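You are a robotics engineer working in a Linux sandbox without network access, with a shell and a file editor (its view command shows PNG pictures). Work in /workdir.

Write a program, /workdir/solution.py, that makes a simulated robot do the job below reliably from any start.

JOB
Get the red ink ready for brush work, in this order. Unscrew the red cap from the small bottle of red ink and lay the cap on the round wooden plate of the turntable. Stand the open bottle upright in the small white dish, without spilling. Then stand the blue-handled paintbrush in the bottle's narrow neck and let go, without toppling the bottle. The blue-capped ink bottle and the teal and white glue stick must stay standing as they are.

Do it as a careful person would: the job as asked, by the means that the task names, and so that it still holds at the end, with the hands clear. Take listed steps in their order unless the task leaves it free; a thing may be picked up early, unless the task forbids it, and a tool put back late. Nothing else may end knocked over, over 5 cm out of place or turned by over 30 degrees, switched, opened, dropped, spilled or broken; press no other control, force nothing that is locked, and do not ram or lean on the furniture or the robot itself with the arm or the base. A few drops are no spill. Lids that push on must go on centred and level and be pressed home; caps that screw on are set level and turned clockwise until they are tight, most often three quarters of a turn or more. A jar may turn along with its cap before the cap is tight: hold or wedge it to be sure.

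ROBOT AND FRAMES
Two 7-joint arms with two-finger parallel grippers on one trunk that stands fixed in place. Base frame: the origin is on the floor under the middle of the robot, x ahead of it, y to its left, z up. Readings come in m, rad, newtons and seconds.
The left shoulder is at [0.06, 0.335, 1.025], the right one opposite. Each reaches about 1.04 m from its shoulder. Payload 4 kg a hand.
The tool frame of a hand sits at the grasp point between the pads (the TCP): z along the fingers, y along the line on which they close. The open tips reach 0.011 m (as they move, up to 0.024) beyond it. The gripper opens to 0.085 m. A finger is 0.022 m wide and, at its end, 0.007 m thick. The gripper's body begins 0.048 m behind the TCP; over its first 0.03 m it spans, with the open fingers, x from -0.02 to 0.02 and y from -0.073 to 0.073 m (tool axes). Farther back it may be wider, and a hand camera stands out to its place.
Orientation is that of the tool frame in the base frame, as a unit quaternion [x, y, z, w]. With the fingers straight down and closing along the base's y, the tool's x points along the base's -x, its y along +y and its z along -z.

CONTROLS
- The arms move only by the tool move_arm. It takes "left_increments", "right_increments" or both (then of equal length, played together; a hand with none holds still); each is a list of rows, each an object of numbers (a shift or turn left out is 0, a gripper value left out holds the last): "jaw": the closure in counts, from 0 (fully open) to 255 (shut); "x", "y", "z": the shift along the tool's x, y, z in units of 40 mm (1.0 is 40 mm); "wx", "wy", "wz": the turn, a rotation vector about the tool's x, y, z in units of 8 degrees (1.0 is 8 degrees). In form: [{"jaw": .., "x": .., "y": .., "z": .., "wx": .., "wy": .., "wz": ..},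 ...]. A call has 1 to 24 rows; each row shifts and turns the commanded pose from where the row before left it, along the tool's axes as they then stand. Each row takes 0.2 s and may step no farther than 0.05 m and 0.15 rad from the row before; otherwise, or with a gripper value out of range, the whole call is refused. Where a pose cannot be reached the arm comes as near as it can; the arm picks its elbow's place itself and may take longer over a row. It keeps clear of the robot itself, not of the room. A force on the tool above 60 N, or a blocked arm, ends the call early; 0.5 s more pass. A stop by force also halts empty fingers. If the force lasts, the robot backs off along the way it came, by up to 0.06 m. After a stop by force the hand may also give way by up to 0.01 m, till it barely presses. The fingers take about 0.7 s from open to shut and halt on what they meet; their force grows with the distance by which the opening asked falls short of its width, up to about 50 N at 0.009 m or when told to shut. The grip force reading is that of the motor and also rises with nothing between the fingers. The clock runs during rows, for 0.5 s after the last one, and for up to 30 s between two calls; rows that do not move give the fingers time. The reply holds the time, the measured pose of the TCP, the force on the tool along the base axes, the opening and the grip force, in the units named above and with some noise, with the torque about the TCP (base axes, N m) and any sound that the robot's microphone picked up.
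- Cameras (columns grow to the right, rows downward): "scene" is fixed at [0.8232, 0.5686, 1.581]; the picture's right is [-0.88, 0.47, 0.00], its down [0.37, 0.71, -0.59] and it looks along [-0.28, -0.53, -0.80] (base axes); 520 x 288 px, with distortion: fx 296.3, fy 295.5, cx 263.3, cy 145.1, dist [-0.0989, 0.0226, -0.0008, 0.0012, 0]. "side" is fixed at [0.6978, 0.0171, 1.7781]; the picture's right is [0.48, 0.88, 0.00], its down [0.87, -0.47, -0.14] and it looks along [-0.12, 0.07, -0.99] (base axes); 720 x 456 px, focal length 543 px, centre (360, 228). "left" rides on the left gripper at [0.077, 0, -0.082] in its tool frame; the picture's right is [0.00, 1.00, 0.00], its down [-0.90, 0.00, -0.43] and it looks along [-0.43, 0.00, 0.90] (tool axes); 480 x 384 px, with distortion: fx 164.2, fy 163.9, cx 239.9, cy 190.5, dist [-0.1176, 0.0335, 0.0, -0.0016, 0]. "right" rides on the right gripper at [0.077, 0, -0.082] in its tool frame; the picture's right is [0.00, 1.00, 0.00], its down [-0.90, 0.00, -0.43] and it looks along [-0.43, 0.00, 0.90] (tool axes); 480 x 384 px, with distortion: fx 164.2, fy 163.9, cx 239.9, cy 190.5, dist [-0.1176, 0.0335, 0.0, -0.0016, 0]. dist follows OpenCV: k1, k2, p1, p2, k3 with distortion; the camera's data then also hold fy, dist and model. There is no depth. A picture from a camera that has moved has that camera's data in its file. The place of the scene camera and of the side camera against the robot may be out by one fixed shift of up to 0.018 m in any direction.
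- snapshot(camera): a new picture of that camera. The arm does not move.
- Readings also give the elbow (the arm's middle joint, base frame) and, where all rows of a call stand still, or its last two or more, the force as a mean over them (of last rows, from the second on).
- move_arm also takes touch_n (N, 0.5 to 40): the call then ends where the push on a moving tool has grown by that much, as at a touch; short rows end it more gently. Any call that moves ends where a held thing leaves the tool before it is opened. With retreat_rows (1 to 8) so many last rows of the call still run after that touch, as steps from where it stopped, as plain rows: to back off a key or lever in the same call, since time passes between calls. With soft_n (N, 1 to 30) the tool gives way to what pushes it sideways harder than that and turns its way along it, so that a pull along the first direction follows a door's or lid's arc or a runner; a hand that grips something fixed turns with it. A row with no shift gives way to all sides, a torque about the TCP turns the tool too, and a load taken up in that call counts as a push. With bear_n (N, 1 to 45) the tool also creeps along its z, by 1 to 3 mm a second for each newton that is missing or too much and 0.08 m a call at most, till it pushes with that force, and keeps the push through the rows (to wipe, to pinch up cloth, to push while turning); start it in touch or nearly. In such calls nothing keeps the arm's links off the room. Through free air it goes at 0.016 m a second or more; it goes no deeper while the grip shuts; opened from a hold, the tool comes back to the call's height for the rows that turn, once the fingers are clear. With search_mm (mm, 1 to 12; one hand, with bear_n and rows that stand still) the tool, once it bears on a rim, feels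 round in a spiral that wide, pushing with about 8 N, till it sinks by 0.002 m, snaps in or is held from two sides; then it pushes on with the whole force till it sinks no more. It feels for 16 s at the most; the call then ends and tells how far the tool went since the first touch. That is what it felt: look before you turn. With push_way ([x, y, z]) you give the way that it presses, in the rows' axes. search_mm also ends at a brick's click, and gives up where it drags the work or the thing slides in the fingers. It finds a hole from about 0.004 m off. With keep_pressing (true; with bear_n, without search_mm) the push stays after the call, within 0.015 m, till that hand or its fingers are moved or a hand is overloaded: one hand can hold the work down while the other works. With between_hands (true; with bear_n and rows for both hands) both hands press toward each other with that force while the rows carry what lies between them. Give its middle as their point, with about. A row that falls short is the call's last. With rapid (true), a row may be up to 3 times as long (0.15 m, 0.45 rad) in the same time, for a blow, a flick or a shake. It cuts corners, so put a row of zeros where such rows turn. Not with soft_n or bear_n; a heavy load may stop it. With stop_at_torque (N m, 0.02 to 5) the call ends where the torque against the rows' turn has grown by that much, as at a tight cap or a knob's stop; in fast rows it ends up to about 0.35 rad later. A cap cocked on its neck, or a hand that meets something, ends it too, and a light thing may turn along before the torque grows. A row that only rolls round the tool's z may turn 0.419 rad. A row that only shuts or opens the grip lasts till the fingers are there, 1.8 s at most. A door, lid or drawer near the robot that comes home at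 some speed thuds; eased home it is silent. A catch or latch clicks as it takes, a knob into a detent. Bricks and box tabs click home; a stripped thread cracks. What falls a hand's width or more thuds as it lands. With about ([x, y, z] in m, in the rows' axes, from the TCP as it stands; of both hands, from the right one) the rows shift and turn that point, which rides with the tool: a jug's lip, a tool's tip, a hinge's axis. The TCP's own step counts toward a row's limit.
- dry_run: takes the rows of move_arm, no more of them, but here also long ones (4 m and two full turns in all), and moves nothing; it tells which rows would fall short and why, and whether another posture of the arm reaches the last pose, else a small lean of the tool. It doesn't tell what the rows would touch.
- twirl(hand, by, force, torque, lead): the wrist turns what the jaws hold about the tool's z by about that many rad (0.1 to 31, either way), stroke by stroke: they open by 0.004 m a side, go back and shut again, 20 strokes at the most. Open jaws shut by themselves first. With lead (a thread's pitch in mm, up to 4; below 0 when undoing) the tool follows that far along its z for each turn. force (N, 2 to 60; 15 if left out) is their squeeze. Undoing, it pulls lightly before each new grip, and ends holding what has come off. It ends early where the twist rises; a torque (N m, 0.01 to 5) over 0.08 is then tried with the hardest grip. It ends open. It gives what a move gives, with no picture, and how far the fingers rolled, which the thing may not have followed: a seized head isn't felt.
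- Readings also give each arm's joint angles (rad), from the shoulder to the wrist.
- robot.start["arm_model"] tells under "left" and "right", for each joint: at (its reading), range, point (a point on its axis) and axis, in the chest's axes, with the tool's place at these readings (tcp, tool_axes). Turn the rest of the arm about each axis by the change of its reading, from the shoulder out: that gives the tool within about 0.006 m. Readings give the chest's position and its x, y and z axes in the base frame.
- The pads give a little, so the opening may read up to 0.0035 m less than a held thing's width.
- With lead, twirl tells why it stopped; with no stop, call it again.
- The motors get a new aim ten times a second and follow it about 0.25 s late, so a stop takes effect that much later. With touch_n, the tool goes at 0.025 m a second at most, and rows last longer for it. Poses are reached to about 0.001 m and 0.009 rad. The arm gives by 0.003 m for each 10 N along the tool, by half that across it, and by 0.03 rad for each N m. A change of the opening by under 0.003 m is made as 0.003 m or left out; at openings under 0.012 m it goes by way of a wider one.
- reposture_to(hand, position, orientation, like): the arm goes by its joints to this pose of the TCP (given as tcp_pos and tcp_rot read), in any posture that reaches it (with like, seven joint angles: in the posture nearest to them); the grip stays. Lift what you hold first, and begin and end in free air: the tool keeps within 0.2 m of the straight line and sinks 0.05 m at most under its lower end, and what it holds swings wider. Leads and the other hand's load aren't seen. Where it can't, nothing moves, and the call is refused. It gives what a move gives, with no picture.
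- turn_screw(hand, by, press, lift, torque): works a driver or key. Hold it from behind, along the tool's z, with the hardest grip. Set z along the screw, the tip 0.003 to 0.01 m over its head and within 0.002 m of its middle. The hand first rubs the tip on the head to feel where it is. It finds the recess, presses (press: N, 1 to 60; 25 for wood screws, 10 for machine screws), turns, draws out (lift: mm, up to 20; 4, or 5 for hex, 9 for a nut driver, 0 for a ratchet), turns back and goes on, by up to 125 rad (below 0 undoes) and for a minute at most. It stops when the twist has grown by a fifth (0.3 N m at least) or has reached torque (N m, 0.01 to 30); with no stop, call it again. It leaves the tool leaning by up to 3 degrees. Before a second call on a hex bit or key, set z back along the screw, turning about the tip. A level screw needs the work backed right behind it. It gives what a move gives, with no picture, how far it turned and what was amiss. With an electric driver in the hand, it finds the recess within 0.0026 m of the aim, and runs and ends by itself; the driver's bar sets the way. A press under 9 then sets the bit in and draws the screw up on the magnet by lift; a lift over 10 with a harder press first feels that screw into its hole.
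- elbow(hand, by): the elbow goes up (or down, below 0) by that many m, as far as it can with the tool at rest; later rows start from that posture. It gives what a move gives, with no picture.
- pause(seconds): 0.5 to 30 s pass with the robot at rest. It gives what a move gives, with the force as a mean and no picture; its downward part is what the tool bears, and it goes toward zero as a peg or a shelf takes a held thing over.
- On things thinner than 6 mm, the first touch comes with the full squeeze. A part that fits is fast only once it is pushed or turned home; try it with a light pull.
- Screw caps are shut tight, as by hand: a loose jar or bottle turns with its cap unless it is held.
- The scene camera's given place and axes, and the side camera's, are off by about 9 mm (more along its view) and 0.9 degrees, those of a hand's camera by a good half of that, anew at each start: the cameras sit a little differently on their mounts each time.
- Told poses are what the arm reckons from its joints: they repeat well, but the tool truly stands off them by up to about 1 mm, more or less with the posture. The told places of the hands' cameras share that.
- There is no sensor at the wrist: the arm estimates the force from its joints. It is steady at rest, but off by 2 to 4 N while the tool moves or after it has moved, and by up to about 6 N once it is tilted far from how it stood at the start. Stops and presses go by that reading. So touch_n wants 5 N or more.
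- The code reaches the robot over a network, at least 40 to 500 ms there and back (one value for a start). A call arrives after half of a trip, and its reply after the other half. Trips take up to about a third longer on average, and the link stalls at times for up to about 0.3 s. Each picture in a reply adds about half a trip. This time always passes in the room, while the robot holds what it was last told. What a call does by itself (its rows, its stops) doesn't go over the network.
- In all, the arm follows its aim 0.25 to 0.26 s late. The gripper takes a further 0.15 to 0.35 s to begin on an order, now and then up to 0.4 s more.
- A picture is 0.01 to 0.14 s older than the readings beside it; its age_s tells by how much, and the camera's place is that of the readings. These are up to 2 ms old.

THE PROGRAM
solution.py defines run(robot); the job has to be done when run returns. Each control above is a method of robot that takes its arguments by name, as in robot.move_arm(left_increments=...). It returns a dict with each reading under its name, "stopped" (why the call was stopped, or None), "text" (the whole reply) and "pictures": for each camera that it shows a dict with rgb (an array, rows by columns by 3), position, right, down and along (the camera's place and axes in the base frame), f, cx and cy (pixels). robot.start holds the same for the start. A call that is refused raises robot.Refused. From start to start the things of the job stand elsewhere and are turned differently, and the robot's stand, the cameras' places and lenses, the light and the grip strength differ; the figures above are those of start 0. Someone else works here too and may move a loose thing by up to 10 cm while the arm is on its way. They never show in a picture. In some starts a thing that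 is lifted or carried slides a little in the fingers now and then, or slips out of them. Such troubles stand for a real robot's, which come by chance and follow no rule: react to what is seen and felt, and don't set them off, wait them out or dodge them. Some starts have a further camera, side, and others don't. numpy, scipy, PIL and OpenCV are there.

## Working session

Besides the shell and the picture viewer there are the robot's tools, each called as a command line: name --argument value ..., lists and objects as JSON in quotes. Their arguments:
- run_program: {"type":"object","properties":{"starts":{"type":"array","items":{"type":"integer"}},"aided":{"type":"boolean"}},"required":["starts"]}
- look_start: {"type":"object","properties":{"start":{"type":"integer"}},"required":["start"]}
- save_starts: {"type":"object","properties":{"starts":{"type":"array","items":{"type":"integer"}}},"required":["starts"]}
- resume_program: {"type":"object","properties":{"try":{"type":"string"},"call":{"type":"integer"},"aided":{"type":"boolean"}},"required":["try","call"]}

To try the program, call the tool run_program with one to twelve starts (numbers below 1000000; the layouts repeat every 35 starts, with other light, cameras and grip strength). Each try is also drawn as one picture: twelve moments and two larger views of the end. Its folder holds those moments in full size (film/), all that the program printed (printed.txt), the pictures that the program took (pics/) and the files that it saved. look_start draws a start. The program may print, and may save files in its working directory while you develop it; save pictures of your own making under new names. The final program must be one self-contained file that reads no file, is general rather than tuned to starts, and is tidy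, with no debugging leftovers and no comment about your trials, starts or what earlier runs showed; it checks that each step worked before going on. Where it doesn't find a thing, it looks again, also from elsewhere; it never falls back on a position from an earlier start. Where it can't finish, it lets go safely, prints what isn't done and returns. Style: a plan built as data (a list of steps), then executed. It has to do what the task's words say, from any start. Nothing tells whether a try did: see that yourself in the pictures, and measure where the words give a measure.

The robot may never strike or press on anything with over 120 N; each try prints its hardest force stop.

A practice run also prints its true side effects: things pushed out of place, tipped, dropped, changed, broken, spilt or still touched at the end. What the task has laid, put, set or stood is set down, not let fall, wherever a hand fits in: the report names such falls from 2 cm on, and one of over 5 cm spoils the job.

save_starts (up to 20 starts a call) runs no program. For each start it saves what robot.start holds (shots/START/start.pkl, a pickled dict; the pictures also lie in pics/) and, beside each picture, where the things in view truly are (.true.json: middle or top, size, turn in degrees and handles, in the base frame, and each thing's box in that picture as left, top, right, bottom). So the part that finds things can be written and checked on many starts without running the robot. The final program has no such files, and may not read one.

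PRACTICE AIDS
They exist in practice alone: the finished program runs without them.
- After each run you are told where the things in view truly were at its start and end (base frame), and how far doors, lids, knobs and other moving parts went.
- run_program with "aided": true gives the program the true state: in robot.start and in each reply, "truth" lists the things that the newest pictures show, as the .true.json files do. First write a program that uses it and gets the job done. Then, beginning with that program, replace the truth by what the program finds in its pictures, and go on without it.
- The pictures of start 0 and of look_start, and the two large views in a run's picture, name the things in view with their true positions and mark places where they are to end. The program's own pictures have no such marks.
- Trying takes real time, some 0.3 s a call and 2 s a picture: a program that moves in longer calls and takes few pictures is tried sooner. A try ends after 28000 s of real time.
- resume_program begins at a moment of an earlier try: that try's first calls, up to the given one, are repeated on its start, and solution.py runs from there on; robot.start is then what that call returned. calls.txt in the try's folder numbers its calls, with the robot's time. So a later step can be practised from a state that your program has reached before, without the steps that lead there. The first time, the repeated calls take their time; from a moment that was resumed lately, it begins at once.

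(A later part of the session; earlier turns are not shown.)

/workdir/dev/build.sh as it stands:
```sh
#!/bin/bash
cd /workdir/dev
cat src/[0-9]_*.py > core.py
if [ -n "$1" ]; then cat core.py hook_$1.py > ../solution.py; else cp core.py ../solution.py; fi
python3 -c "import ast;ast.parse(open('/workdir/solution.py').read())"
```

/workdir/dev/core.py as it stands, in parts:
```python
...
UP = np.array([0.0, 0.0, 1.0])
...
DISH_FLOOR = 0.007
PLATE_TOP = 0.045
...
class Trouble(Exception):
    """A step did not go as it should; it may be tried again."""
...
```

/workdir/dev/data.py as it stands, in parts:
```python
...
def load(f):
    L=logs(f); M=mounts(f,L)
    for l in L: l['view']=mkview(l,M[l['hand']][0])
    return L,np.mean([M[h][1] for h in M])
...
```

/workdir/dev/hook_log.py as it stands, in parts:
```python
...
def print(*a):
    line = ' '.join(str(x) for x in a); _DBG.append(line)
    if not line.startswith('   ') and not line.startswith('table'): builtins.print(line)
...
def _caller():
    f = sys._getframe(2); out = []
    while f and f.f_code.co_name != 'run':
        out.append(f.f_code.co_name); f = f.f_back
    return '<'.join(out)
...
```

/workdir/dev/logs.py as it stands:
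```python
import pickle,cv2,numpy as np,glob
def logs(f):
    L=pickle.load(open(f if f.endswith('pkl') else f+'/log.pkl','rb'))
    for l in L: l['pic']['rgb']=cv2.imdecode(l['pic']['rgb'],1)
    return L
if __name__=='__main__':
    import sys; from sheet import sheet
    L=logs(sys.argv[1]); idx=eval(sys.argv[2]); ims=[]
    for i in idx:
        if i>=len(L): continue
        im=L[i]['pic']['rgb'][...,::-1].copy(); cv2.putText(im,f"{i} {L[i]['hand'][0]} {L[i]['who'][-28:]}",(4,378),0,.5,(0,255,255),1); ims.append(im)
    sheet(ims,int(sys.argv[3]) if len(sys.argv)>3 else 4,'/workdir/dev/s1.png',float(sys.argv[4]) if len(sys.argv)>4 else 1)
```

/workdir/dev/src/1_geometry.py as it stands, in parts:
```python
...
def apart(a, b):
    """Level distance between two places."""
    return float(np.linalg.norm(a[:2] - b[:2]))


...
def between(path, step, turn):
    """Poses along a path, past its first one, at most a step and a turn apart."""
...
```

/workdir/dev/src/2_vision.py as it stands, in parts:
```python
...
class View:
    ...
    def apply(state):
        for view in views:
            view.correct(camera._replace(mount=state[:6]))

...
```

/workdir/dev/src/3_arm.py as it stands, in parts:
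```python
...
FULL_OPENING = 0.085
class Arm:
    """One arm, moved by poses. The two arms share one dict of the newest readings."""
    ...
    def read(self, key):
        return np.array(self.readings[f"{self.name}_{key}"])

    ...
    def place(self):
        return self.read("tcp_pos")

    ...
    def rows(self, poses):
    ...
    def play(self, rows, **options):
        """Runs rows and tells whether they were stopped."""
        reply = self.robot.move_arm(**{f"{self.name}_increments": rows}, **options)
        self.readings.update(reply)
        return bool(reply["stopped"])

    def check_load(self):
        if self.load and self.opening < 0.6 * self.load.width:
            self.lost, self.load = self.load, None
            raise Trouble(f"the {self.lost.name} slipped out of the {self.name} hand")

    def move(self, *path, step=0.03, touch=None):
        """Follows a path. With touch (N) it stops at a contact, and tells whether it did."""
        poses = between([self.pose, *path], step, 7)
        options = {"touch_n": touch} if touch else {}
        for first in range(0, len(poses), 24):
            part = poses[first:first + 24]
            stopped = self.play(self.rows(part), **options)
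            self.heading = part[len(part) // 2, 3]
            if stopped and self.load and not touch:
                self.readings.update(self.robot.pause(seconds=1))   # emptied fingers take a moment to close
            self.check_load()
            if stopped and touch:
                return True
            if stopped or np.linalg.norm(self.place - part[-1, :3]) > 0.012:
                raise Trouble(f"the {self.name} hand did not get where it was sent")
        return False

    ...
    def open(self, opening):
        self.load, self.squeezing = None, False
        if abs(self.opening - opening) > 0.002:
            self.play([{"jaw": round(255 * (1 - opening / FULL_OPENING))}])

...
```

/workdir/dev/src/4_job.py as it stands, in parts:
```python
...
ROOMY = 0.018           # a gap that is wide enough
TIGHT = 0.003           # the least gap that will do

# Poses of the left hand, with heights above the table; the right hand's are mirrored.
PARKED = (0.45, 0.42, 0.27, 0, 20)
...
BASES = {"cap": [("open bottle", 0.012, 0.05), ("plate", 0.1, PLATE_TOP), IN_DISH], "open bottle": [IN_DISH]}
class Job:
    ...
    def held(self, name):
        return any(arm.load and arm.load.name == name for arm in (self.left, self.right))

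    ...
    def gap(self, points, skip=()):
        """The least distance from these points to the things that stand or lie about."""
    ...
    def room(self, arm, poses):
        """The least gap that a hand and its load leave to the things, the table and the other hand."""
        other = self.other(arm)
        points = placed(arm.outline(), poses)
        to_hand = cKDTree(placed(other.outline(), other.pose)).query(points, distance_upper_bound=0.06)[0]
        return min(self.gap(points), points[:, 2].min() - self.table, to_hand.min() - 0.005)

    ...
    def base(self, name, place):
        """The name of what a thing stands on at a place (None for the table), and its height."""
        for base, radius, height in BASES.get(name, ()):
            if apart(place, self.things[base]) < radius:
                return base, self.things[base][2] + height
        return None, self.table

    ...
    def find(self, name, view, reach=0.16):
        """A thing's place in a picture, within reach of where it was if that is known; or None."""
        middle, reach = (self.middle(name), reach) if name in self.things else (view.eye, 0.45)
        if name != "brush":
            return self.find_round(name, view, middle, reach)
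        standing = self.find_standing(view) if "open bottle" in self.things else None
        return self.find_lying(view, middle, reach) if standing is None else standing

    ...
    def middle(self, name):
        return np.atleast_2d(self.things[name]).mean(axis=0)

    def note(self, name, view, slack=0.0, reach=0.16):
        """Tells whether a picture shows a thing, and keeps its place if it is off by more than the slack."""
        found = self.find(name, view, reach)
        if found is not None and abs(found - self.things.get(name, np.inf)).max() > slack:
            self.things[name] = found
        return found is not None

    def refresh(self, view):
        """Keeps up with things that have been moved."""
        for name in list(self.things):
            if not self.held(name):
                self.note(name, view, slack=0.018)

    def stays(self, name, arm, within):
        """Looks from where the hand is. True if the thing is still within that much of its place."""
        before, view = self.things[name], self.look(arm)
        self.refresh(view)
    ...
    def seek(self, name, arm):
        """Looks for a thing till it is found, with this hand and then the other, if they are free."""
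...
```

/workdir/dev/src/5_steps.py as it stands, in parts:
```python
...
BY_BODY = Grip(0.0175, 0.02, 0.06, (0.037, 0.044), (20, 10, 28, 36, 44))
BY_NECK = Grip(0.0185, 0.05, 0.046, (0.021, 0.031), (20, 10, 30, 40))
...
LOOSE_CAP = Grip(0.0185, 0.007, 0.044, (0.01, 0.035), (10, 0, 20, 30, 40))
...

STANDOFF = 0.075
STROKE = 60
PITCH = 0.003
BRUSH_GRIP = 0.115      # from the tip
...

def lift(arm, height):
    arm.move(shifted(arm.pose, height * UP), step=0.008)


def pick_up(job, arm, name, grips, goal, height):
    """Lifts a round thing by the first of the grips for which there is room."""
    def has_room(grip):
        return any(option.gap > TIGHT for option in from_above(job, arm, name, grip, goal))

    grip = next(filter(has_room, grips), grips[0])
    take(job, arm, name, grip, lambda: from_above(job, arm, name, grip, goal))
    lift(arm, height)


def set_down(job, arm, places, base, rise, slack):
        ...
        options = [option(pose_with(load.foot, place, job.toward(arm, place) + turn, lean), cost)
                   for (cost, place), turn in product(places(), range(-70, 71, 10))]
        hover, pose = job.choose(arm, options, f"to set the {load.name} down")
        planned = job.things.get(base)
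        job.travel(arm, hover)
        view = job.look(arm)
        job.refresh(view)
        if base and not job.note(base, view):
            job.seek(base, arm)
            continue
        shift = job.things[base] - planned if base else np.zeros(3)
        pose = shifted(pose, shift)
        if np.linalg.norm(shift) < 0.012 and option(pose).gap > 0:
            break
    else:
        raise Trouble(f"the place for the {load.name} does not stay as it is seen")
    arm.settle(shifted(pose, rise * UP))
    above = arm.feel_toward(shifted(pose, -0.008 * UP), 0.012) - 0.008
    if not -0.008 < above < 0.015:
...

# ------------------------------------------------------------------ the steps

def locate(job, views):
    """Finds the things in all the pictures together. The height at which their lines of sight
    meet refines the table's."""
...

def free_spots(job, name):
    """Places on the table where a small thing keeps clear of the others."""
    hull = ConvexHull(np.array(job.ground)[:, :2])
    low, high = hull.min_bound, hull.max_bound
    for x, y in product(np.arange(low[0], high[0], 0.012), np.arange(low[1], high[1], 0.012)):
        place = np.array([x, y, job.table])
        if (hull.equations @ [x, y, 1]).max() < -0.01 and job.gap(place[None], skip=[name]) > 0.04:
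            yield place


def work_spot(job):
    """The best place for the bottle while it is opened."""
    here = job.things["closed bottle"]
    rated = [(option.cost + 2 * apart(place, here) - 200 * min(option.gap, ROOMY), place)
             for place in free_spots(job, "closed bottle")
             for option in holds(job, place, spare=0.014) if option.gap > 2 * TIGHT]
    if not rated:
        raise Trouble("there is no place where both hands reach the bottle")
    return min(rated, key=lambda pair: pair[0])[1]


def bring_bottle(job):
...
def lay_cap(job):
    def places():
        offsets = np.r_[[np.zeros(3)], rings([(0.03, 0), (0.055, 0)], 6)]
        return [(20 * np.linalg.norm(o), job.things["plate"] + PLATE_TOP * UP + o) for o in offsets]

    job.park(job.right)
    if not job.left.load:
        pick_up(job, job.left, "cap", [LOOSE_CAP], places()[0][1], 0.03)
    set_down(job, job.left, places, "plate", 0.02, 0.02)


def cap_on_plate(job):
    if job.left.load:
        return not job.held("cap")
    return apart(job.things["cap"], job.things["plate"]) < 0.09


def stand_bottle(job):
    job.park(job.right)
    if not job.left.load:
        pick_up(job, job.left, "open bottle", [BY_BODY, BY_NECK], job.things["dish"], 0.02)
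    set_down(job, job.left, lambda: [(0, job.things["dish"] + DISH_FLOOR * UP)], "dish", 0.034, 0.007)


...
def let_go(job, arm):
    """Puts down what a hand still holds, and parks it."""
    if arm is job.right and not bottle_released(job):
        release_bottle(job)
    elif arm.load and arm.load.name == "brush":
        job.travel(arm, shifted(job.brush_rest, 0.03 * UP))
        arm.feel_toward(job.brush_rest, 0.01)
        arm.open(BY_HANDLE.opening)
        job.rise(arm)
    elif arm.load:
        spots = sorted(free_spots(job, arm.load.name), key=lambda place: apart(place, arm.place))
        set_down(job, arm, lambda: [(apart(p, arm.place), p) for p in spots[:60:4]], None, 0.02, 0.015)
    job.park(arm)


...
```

```bash
cd /workdir/dev && python3 - <<'EOF'
def sub(f,a,b):
    s=open(f).read(); assert s.count(a)==1,(f,a,s.count(a)); open(f,'w').write(s.replace(a,b))
sub('src/3_arm.py','''            if stopped and self.load and not touch:
                self.readings.update(self.robot.pause(seconds=1))   # emptied fingers take a moment to close
''','')
sub('src/3_arm.py','''        if self.load and self.opening < 0.6 * self.load.width:
''','''        left_tool = f"({self.name} hand): the held thing left" in (self.readings.get("stopped") or "")
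        if self.load and (left_tool or self.opening < 0.6 * self.load.width):
''')
s=open('hook_log.py').read()
s+='''

# ---------------- fault injection
FAULTS = __FAULTS__
_F = {}
_attempt = attempt
def _shiftbelief(job, names, turn=False):
    rng = _F['rng']
    for _ in range(50):
        a = rng.uniform(0, 6.28); d = rng.uniform(.04, .1) * np.array([np.cos(a), np.sin(a), 0])
        new = job.middle(names[0]) + d
        if job.gap(new[None] * [1, 1, 0] + job.table * UP, skip=names) > .04 and .55 < new[0] < .82: break
    for n in names: job.things[n] = job.things[n] + d
    if turn:
        m = job.middle(names[0]); job.things[names[0]] = m + Rotation.from_euler('z', rng.uniform(-30, 30), degrees=True).apply(job.things[names[0]] - m)
    print('INJECT belief', names, d.round(3))
def _fire(key):
    if key in _F['todo']: _F['todo'].remove(key); return True
def attempt(job, what, action, *a):
    _F['job'] = job
    if action is bring_bottle and _fire('move closed'): _shiftbelief(job, ['closed bottle'])
    if action is stand_bottle and _fire('move open'): _shiftbelief(job, ['open bottle'])
    if action is stand_bottle and _fire('move dish'): _shiftbelief(job, ['dish'])
    if action is stand_brush and _fire('move brush'): _shiftbelief(job, ['brush'], True)
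    if action is stand_brush and _fire('move both'): _shiftbelief(job, ['dish', 'open bottle'])
    return _attempt(job, what, action, *a)
_move = Arm.move
def _move2(self, *path, step=0.03, touch=None):
    c = _caller(); key = self.load and 'drop ' + self.load.name
    if key and c.startswith('travel') and ('set_down' in c or 'aim_brush' in c) and _fire(key):
        poses = between([self.pose, *path], step, 7); rng = _F['rng']
        k = int(rng.integers(max(1, len(poses) - 6), len(poses) + 1)) if key == 'drop open bottle' else int(rng.integers(1, len(poses) + 1))
        for first in range(0, max(0, k - 4), 20): self.play(self.rows(poses[first:min(first + 20, k - 4)]))
        first = max(0, k - 4); rows = self.rows(poses[first:k + 2]); w = self.opening
        rows[max(0, k - first - 2)]['jaw'] = round(255 * (1 - (w + .008) / FULL_OPENING))
        self.play(rows); self.heading = poses[k - 1][3]; self.play([{'jaw': 255}])
        print('INJECT', key, k, 'of', len(poses), self.place.round(3))
        self.readings['stopped'] = f'({self.name} hand): the held thing left'; self.check_load()
    return _move(self, *path, step=step, touch=touch)
Arm.move = _move2
_run1 = run
def run(robot):
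    _F['rng'] = rng = np.random.default_rng(int(np.asarray(robot.start['pictures']['left']['rgb']).sum()) + __SEED__)
    _F['todo'] = [k for k, p in FAULTS.items() if rng.uniform() < p]
    _run1(robot)
'''
open('hook_fault_t.py','w').write(s)
open('fault.sh','w').write('''#!/bin/bash
cd /workdir/dev
python3 - "$1" "${2:-0}" <<'PY'
import sys
open('hook_fault.py','w').write(open('hook_fault_t.py').read().replace('__FAULTS__',sys.argv[1]).replace('__SEED__',sys.argv[2]))
PY
./build.sh fault
''')
EOF
chmod +x fault.sh; ./fault.sh "{'move closed':.7,'move open':.7,'move dish':.5,'move brush':.8,'move both':.6,'drop cap':1}"
```

```text
(no output)
```

run_program --starts '[31,32,33,34,35,36]' --aided true

```text
start 31: the program ran to its end; ended at 363 s after 279 calls; force stops 0; side effects: none; picture: runs/019_start31/film.png
truly, at the start (base frame, m): ink bottle middle [0.72, -0.1, 0.778], turned -90.0 degrees; turntable top [0.65, 0.28, 0.795], turned -90.0 degrees; mixing dish middle [0.605, 0.054, 0.765], turned 62.0 degrees; ink brush middle [0.67, -0.31, 0.755], turned -90.0 degrees; ink bottle middle [0.76, -0.21, 0.778], turned -90.0 degrees; glue stick middle [0.738, 0.395, 0.798], turned -35.0 degrees; turntable plate middle [0.65, 0.28, 0.788], turned to -0.0 degrees (shut 0.0, open 360.0); model turntable middle [0.65, 0.28, 0.765], turned -90.0 degrees; ink bottle cap middle [0.72, -0.1, 0.803], turned -90.0 degrees
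truly, at the end (base frame, m): ink bottle middle [0.605, 0.053, 0.785], turned -95.0 degrees; turntable top [0.65, 0.28, 0.795], turned -90.0 degrees; mixing dish middle [0.605, 0.054, 0.765], turned 62.0 degrees; ink brush middle [0.621, 0.063, 0.849], turned -173.0 degrees; ink bottle middle [0.76, -0.21, 0.778], turned -90.0 degrees; glue stick middle [0.738, 0.395, 0.798], turned -35.0 degrees; turntable plate middle [0.65, 0.28, 0.788], turned to -0.0 degrees (shut 0.0, open 360.0); ink bottle cap middle [0.645, 0.191, 0.801], turned -44.0 degrees; ink bottle cap middle [0.76, -0.21, 0.803], turned -90.0 degrees
truly, parts that move: turntable plate turns from 0 (shut) to 360 (open) degrees: -0 at the start, -0 to -0 on the way, -0 at the end
INJECT belief ['closed bottle'] [0.045 0.01  0.   ]
INJECT drop cap 18 of 23 [0.646 0.236 0.843]
While trying to lay the cap on the turntable's plate: the cap slipped out of the left hand.
INJECT belief ['brush'] [-0.052 -0.042  0.   ]
INJECT belief ['dish', 'open bottle'] [-0.044  0.008  0.   ]
While trying to stand the brush in the bottle's neck: the open bottle is not seen where it was.
The job is done.

start 32: the program ran to its end; ended at 450 s after 385 calls; force stops 0; side effects: none; picture: runs/019_start32/film.png
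truly, at the start (base frame, m): ink bottle middle [0.67, -0.1, 0.778], turned -90.0 degrees; turntable top [0.6, 0.28, 0.795], turned -90.0 degrees; mixing dish middle [0.589, 0.006, 0.765], turned -81.0 degrees; ink brush middle [0.62, -0.31, 0.755], turned -90.0 degrees; ink bottle middle [0.71, -0.21, 0.778], turned -90.0 degrees; glue stick middle [0.597, 0.151, 0.798], turned -155.0 degrees; turntable plate middle [0.6, 0.28, 0.788], turned to -0.0 degrees (shut 0.0, open 360.0); ink bottle cap middle [0.67, -0.1, 0.803], turned -90.0 degrees
truly, at the end (base frame, m): ink bottle middle [0.643, -0.077, 0.778], turned -99.0 degrees; turntable top [0.6, 0.28, 0.795], turned -90.0 degrees; mixing dish middle [0.544, 0.034, 0.765], turned -80.0 degrees; ink brush middle [0.62, -0.31, 0.755], turned -90.0 degrees; ink bottle middle [0.71, -0.21, 0.778], turned -90.0 degrees; glue stick middle [0.597, 0.151, 0.798], turned -155.0 degrees; ink bottle cap middle [0.602, 0.279, 0.801], turned -37.0 degrees; turntable plate middle [0.6, 0.28, 0.788], turned to 0.0 degrees (shut 0.0, open 360.0); model turntable middle [0.6, 0.28, 0.765], turned -90.0 degrees; ink bottle cap middle [0.71, -0.21, 0.803], turned -90.0 degrees
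truly, parts that move: turntable plate turns from 0 (shut) to 360 (open) degrees: -0 at the start, -0 to -0 on the way, 0 at the end
INJECT belief ['closed bottle'] [0.027 0.089 0.   ]
INJECT drop cap 9 of 35 [0.683 0.016 0.859]
While trying to lay the cap on the turntable's plate: the cap slipped out of the left hand.
While trying to stand the open bottle in the dish: the dish is nowhere to be seen.
While trying to stand the open bottle in the dish: the dish is nowhere to be seen.
While trying to stand the open bottle in the dish: the dish is nowhere to be seen.
While trying to stand the open bottle in the dish: the dish is nowhere to be seen.
While trying to stand the open bottle in the dish: the dish is nowhere to be seen.
While trying to stand the open bottle in the dish: the dish is nowhere to be seen.
Not done: stand the open bottle in the dish; stand the brush in the bottle's neck; draw the hands back and check the work.

start 33: the program ran to its end; ended at 445 s after 287 calls; force stops 0; side effects: none; picture: runs/019_start33/film.png
truly, at the start (base frame, m): ink bottle middle [0.67, -0.1, 0.778], turned -90.0 degrees; turntable top [0.6, 0.28, 0.795], turned -90.0 degrees; mixing dish middle [0.58, 0.022, 0.765], turned 25.0 degrees; ink brush middle [0.62, -0.31, 0.755], turned -90.0 degrees; ink bottle middle [0.71, -0.21, 0.778], turned -90.0 degrees; glue stick middle [0.599, 0.135, 0.798], turned 137.0 degrees; ink bottle cap middle [0.67, -0.1, 0.803], turned -90.0 degrees; ink bottle cap middle [0.71, -0.21, 0.803], turned -90.0 degrees; turntable plate middle [0.6, 0.28, 0.788], turned to -0.0 degrees (shut 0.0, open 360.0); model turntable middle [0.6, 0.28, 0.765], turned -90.0 degrees
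truly, at the end (base frame, m): ink bottle middle [0.581, 0.021, 0.785], turned -25.0 degrees; turntable top [0.6, 0.28, 0.795], turned -90.0 degrees; mixing dish middle [0.58, 0.022, 0.765], turned 25.0 degrees; ink brush middle [0.597, 0.031, 0.849], turned 175.0 degrees; ink bottle middle [0.71, -0.21, 0.778], turned -90.0 degrees; glue stick middle [0.599, 0.135, 0.798], turned 137.0 degrees; ink bottle cap middle [0.601, 0.279, 0.801], turned -116.0 degrees; turntable plate middle [0.6, 0.28, 0.788], turned to 0.1 degrees (shut 0.0, open 360.0); ink bottle cap middle [0.71, -0.21, 0.803], turned -90.0 degrees
truly, parts that move: turntable plate turns from 0 (shut) to 360 (open) degrees: -0 at the start, -0 to 0.1 on the way, 0.1 at the end; light box switch turns from -10 (shut) to 10 (open) degrees: -10 at the start, -10 to -10 on the way, -10 at the end
INJECT drop cap 8 of 31 [0.661 0.038 0.861]
While trying to lay the cap on the turntable's plate: the cap slipped out of the left hand.
INJECT belief ['dish'] [0.023 0.035 0.   ]
INJECT belief ['brush'] [-0.034 -0.071  0.   ]
INJECT belief ['dish', 'open bottle'] [-0.011 -0.079  0.   ]
While trying to stand the brush in the bottle's neck: the open bottle is not seen where it was.
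The job is done.

start 34: the program ran to its end; ended at 351 s after 259 calls; force stops 0; side effects: none; picture: runs/019_start34/film.png
truly, at the start (base frame, m): ink bottle middle [0.72, -0.05, 0.778], turned -90.0 degrees; turntable top [0.65, 0.33, 0.795], turned -90.0 degrees; mixing dish middle [0.747, 0.161, 0.765], turned 100.0 degrees; ink brush middle [0.67, -0.26, 0.755], turned -90.0 degrees; ink bottle middle [0.76, -0.16, 0.778], turned -90.0 degrees; glue stick middle [0.627, 0.172, 0.798], turned -87.0 degrees; turntable plate middle [0.65, 0.33, 0.788], turned to -0.0 degrees (shut 0.0, open 360.0); ink bottle cap middle [0.72, -0.05, 0.803], turned -90.0 degrees; model turntable middle [0.65, 0.33, 0.765], turned -90.0 degrees; ink bottle cap middle [0.76, -0.16, 0.803], turned -90.0 degrees
truly, at the end (base frame, m): ink bottle middle [0.747, 0.16, 0.785], turned -93.0 degrees; turntable top [0.65, 0.33, 0.795], turned -90.0 degrees; mixing dish middle [0.747, 0.161, 0.765], turned 99.0 degrees; ink brush middle [0.763, 0.17, 0.849], turned -176.0 degrees; ink bottle middle [0.76, -0.16, 0.778], turned -90.0 degrees; glue stick middle [0.627, 0.172, 0.798], turned -87.0 degrees; ink bottle cap middle [0.65, 0.328, 0.801], turned -32.0 degrees; turntable plate middle [0.65, 0.33, 0.788], turned to 0.0 degrees (shut 0.0, open 360.0)
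truly, parts that move: turntable plate turns from 0 (shut) to 360 (open) degrees: -0 at the start, -0 to -0 on the way, 0 at the end
INJECT belief ['closed bottle'] [-0.087 -0.03   0.   ]
INJECT drop cap 27 of 27 [0.651 0.328 0.84 ]
While trying to lay the cap on the turntable's plate: the cap slipped out of the left hand.
INJECT belief ['open bottle'] [0.048 0.005 0.   ]
INJECT belief ['brush'] [-0.061  0.022  0.   ]
INJECT belief ['dish', 'open bottle'] [ 0.041 -0.066  0.   ]
While trying to stand the brush in the bottle's neck: the open bottle is not seen where it was.
The job is done.

start 35: the program ran to its end; ended at 370 s after 259 calls; force stops 0; side effects: none; picture: runs/019_start35/film.png
truly, at the start (base frame, m): ink bottle middle [0.72, -0.05, 0.778], turned -90.0 degrees; turntable top [0.65, 0.33, 0.795], turned -90.0 degrees; mixing dish middle [0.69, 0.041, 0.765], turned 109.0 degrees; ink brush middle [0.67, -0.26, 0.755], turned -90.0 degrees; ink bottle middle [0.76, -0.16, 0.778], turned -90.0 degrees; glue stick middle [0.775, 0.354, 0.798], turned -82.0 degrees; ink bottle cap middle [0.72, -0.05, 0.803], turned -90.0 degrees; turntable plate middle [0.65, 0.33, 0.788], turned to -0.0 degrees (shut 0.0, open 360.0); ink bottle cap middle [0.76, -0.16, 0.803], turned -90.0 degrees
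truly, at the end (base frame, m): ink bottle middle [0.69, 0.039, 0.785], turned -95.0 degrees; turntable top [0.65, 0.33, 0.795], turned -90.0 degrees; mixing dish middle [0.69, 0.041, 0.765], turned 109.0 degrees; ink brush middle [0.706, 0.048, 0.849], turned -178.0 degrees; ink bottle middle [0.76, -0.16, 0.778], turned -90.0 degrees; glue stick middle [0.775, 0.354, 0.798], turned -82.0 degrees; ink bottle cap middle [0.646, 0.295, 0.801], turned -43.0 degrees; turntable plate middle [0.65, 0.33, 0.788], turned to 0.0 degrees (shut 0.0, open 360.0)
truly, parts that move: turntable plate turns from 0 (shut) to 360 (open) degrees: -0 at the start, -0 to -0 on the way, 0 at the end
INJECT drop cap 24 of 26 [0.65  0.331 0.839]
While trying to lay the cap on the turntable's plate: the cap slipped out of the left hand.
INJECT belief ['open bottle'] [0.074 0.002 0.   ]
INJECT belief ['dish'] [-0.039  0.068  0.   ]
INJECT belief ['brush'] [0.031 0.042 0.   ]
INJECT belief ['dish', 'open bottle'] [0.064 0.01  0.   ]
While trying to stand the brush in the bottle's neck: the open bottle is not seen where it was.
While trying to stand the open bottle in the dish: the left hand has no room or no reach to take the open bottle.
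The job is done.

start 36: the program ran to its end; ended at 382 s after 326 calls; force stops 0; side effects: none; picture: runs/019_start36/film.png
truly, at the start (base frame, m): ink bottle middle [0.67, 0.0, 0.778], turned -90.0 degrees; turntable top [0.6, 0.38, 0.795], turned -90.0 degrees; mixing dish middle [0.589, 0.183, 0.765], turned -71.0 degrees; ink brush middle [0.62, -0.21, 0.755], turned -90.0 degrees; ink bottle middle [0.71, -0.11, 0.778], turned -90.0 degrees; glue stick middle [0.731, 0.101, 0.798], turned 166.0 degrees; ink bottle cap middle [0.71, -0.11, 0.803], turned -90.0 degrees; ink bottle cap middle [0.67, 0.0, 0.803], turned -90.0 degrees; turntable plate middle [0.6, 0.38, 0.788], turned to -0.0 degrees (shut 0.0, open 360.0); model turntable middle [0.6, 0.38, 0.765], turned -90.0 degrees
truly, at the end (base frame, m): ink bottle middle [0.581, 0.119, 0.785], turned -69.0 degrees; turntable top [0.6, 0.38, 0.795], turned -90.0 degrees; mixing dish middle [0.583, 0.118, 0.765], turned -68.0 degrees; ink brush middle [0.597, 0.128, 0.849], turned 180.0 degrees; ink bottle middle [0.71, -0.11, 0.778], turned -90.0 degrees; glue stick middle [0.731, 0.101, 0.798], turned 166.0 degrees; ink bottle cap middle [0.601, 0.378, 0.801], turned -23.0 degrees; turntable plate middle [0.6, 0.38, 0.788], turned to 0.0 degrees (shut 0.0, open 360.0); model turntable middle [0.6, 0.38, 0.765], turned -90.0 degrees
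truly, parts that move: turntable plate turns from 0 (shut) to 360 (open) degrees: -0 at the start, -0 to -0 on the way, 0 at the end
INJECT drop cap 9 of 26 [0.64  0.157 0.85 ]
While trying to lay the cap on the turntable's plate: the cap slipped out of the left hand.
INJECT belief ['dish'] [ 0.067 -0.059  0.   ]
INJECT belief ['brush'] [-0.018  0.09   0.   ]
INJECT belief ['dish', 'open bottle'] [-0.029 -0.043  0.   ]
While trying to stand the brush in the bottle's neck: the open bottle is not seen where it was.
The job is done.
```

```bash
cd /workdir && grep -v "shut left 0.031" runs/019_start32/debug.txt | cut -c1-150 | sed -n '12,48p'; python3 dev/logs.py runs/019_start32 "[21,22,23,24,25,26,27,28,29,30,31,32]" 4 0.8
```

```text
   T 15 stays<set_down<bring_bottle<attempt<atte cap [0.594, -0.099, 0.803] -94.0 0
   note 15 stays<set_down<bring_bottle<attempt<attempt closed bottle seen upd err [-0.1 -1.4 -0.3] 
   note 16 stays<as_planned<close_in<take<unscrew_cap<attempt closed bottle seen upd err [-0.9 -1.8 -0.3] 
   note 17 stays<as_planned<close_in<take<unscrew_cap<attempt closed bottle seen upd err [-0.5 -1.8 -0.3] 
   shut right 0.04 [ 0.5886 -0.1097  0.7755 60.3964 66.0125] [ 1.9 -0.3 -0.8] 108.0
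INJECT drop cap 9 of 35 [0.683 0.016 0.859]
While trying to lay the cap on the turntable's plate: the cap slipped out of the left hand.
   T 18 watch<search_views<seek<regroup<attempt< cap [0.678, -0.016, 0.756] -40.0 0
   T 18 watch<search_views<seek<regroup<attempt< dish [0.544, 0.034, 0.765] -80.0 0
   note 18 refresh<seek<regroup<attempt<attempt cap seen upd err [-0.1 -0.3  0.2] 
   note 18 seek<regroup<attempt<attempt cap seen upd err [-0.1 -0.3  0.2] 
   note 19 stays<as_planned<close_in<take<pick_up<lay_cap<att cap seen upd err [-0.9 -0.3  0.2] 
   note 20 stays<as_planned<close_in<take<pick_up<lay_cap<att cap seen upd err [-1.3 -0.3  0.2] 
   T 21 set_down<lay_cap<attempt<attempt cap [0.599, 0.278, 0.821] -37.0 0
   note 21 set_down<lay_cap<attempt<attempt plate seen upd err [ 2.2 -1.4 -0.3] 
   stop left move<_move2<feel_toward<set_down<lay_cap<attempt<attempt [0.5991 0.2802 0.8201] [-1.   0.8  1.3] stopped in row 9 (left hand): TOUCH
   T 22 stays<set_down<lay_cap<attempt<attempt cap [0.602, 0.279, 0.801] -37.0 0
   note 22 stays<set_down<lay_cap<attempt<attempt cap seen upd err [-0.2 -0.4  0.2] 
   note 23 stays<as_planned<close_in<take<pick_up<stand_bottl open bottle seen upd err [-0.8 -0.9 -0.3] 
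   note 24 stays<as_planned<close_in<take<pick_up<stand_bottl open bottle seen upd err [-1.2 -0.5 -0.3] 
   shut left 0.0405 [  0.5887  -0.0975   0.7862 -39.2141  20.233 ] [-0.6  1.5  3.3] 236.8
   T 25 set_down<stand_bottle<attempt<attempt red [0.59, 0.005, 0.819] -96.0 0
   note 25 set_down<stand_bottle<attempt<attempt dish UNSEEN  err [ 44.8 -29.2  -0.3] 
   note 26 seek<set_down<stand_bottle<attempt<attempt dish UNSEEN  err [ 44.8 -29.2  -0.3] 
   note 27 seek<set_down<stand_bottle<attempt<attempt dish UNSEEN  err [ 44.8 -29.2  -0.3] 
   note 28 seek<set_down<stand_bottle<attempt<attempt dish UNSEEN  err [ 44.8 -29.2  -0.3] 
   note 29 seek<set_down<stand_bottle<attempt<attempt dish UNSEEN  err [ 44.8 -29.2  -0.3] 
   note 30 seek<set_down<stand_bottle<attempt<attempt dish UNSEEN  err [ 44.8 -29.2  -0.3] 
   note 31 seek<set_down<stand_bottle<attempt<attempt dish UNSEEN  err [ 44.8 -29.2  -0.3] 
   note 32 seek<set_down<stand_bottle<attempt<attempt dish UNSEEN  err [ 44.8 -29.2  -0.3] 
While trying to stand the open bottle in the dish: the dish is nowhere to be seen.
   note 33 set_down<stand_bottle<attempt<attempt dish UNSEEN  err [ 44.8 -29.2  -0.3] 
   note 34 seek<set_down<stand_bottle<attempt<attempt dish UNSEEN  err [ 44.8 -29.2  -0.3] 
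   note 35 seek<set_down<stand_bottle<attempt<attempt dish UNSEEN  err [ 44.8 -29.2  -0.3] 
   note 36 seek<set_down<stand_bottle<attempt<attempt dish UNSEEN  err [ 44.8 -29.2  -0.3] 
   note 37 seek<set_down<stand_bottle<attempt<attempt dish UNSEEN  err [ 44.8 -29.2  -0.3] 
   note 38 seek<set_down<stand_bottle<attempt<attempt dish UNSEEN  err [ 44.8 -29.2  -0.3] 
```

View /workdir/dev/s1.png

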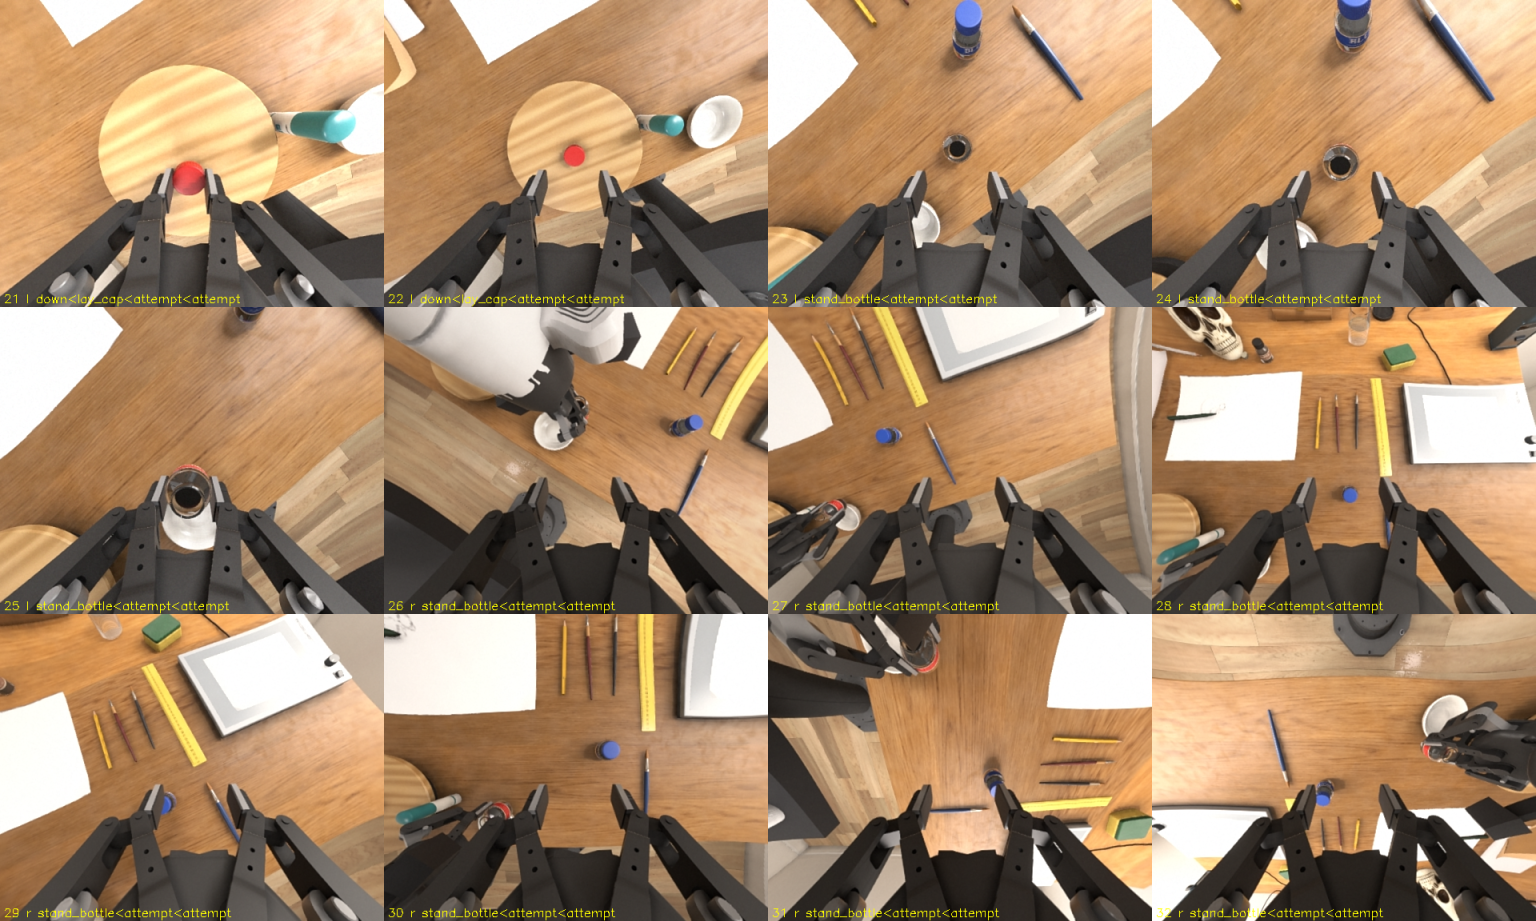

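```bash
cd /workdir/dev && cat > ed.py <<'EOF'
def sub(f,a,b):
    f='/workdir/dev/'+f
    s=open(f).read(); assert s.count(a)==1,(f,a,s.count(a)); open(f,'w').write(s.replace(a,b))
def cut(f,a,b,new):
    f='/workdir/dev/'+f
    s=open(f).read(); i=s.index(a); j=s.index(b,i); open(f,'w').write(s[:i]+new+s[j:])
EOF
python3 - <<'EOF'
from ed import *
sub('src/5_steps.py','''            job.seek(base, arm)
            continue
''','''            put_aside(job, arm)
            job.seek(base, arm)
            raise Trouble(f"the {base} was not where it had been")
''')
sub('src/5_steps.py','''

# ------------------------------------------------------------------ the steps
''','''

def free_spots(job, name):
    """Places on the table where a small thing keeps clear of the others."""
    hull = ConvexHull(np.array(job.ground)[:, :2])
    low, high = hull.min_bound, hull.max_bound
    for x, y in product(np.arange(low[0], high[0], 0.012), np.arange(low[1], high[1], 0.012)):
        place = np.array([x, y, job.table])
        if (hull.equations @ [x, y, 1]).max() < -0.01 and job.gap(place[None], skip=[name]) > 0.04:
            yield place


def put_aside(job, arm):
    """Sets the load down on the table, near where it was taken."""
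    origin = job.things[arm.load.name]
    spots = sorted(free_spots(job, arm.load.name), key=lambda place: apart(place, origin))[:60:4]
    set_down(job, arm, lambda: [(apart(place, origin), place) for place in spots], None, OVER_DISH, 0.015)


# ------------------------------------------------------------------ the steps
''')
s=open('src/5_steps.py').read()
i=s.rindex('def free_spots'); j=s.index('def work_spot'); open('src/5_steps.py','w').write(s[:i]+s[j:])
sub('src/5_steps.py','''        spots = sorted(free_spots(job, arm.load.name), key=lambda place: apart(place, arm.place))
        set_down(job, arm, lambda: [(apart(p, arm.place), p) for p in spots[:60:4]], None, 0.02, 0.015)
''','''        put_aside(job, arm)
''')
sub('src/5_steps.py','STANDOFF = 0.075\n','STANDOFF = 0.075\nOVER_DISH = 0.04        # a load this high above the table clears the dish\n')
sub('src/5_steps.py','''        pick_up(job, job.left, "open bottle", [BY_BODY, BY_NECK], job.things["dish"], 0.02)
    set_down(job, job.left, lambda: [(0, job.things["dish"] + DISH_FLOOR * UP)], "dish", 0.034, 0.007)
''','''        job.seek("dish", job.left)
        pick_up(job, job.left, "open bottle", [BY_BODY, BY_NECK], job.things["dish"], OVER_DISH)
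    set_down(job, job.left, lambda: [(0, job.things["dish"] + DISH_FLOOR * UP)], "dish",
             OVER_DISH - DISH_FLOOR, 0.007)
''')
sub('src/5_steps.py','job.things["plate"]) < 0.09','job.things["plate"]) < 0.075')
sub('src/5_steps.py','''    lift(arm, height)


def set_down''','''    lift(arm, job.table + height - job.things[name][2])


def set_down''')
sub('src/5_steps.py','"""Lifts a round thing by the first of the grips for which there is room."""','"""Lifts a round thing to a height above the table, by the first grip for which there is room."""')
sub('src/5_steps.py','[LOOSE_CAP], places()[0][1], 0.03)','[LOOSE_CAP], places()[0][1], PLATE_TOP + 0.02)')
cut('src/4_job.py','    def note(','    def refresh(','''    def note(self, name, view, slack=0.0, reach=0.16):
        """Tells whether a picture shows a thing, and keeps its place if it is off by more than the slack.
        What stood on a thing that has been moved is taken to have gone along."""
        found = self.find(name, view, reach)
        if found is None:
            return False
        shift = found - self.things.get(name, np.inf)
        if abs(shift).max() > MOVED:
            for rider in set(BASES) & set(self.things):
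                if not self.held(rider) and self.base(rider, self.things[rider])[0] == name:
                    self.things[rider] = self.things[rider] + shift
        if abs(shift).max() > slack:
            self.things[name] = found
        return True

''')
sub('src/4_job.py','TIGHT = 0.003           # the least gap that will do\n','TIGHT = 0.003           # the least gap that will do\nMOVED = 0.018           # a thing seen this far from its place has been moved\n')
for f in ('src/4_job.py','src/5_steps.py'):
    s=open(f).read().replace('slack=0.018','slack=MOVED'); open(f,'w').write(s)
EOF
./fault.sh "{'move dish':.3,'drop open bottle':1}"
```

```text
(no output)
```

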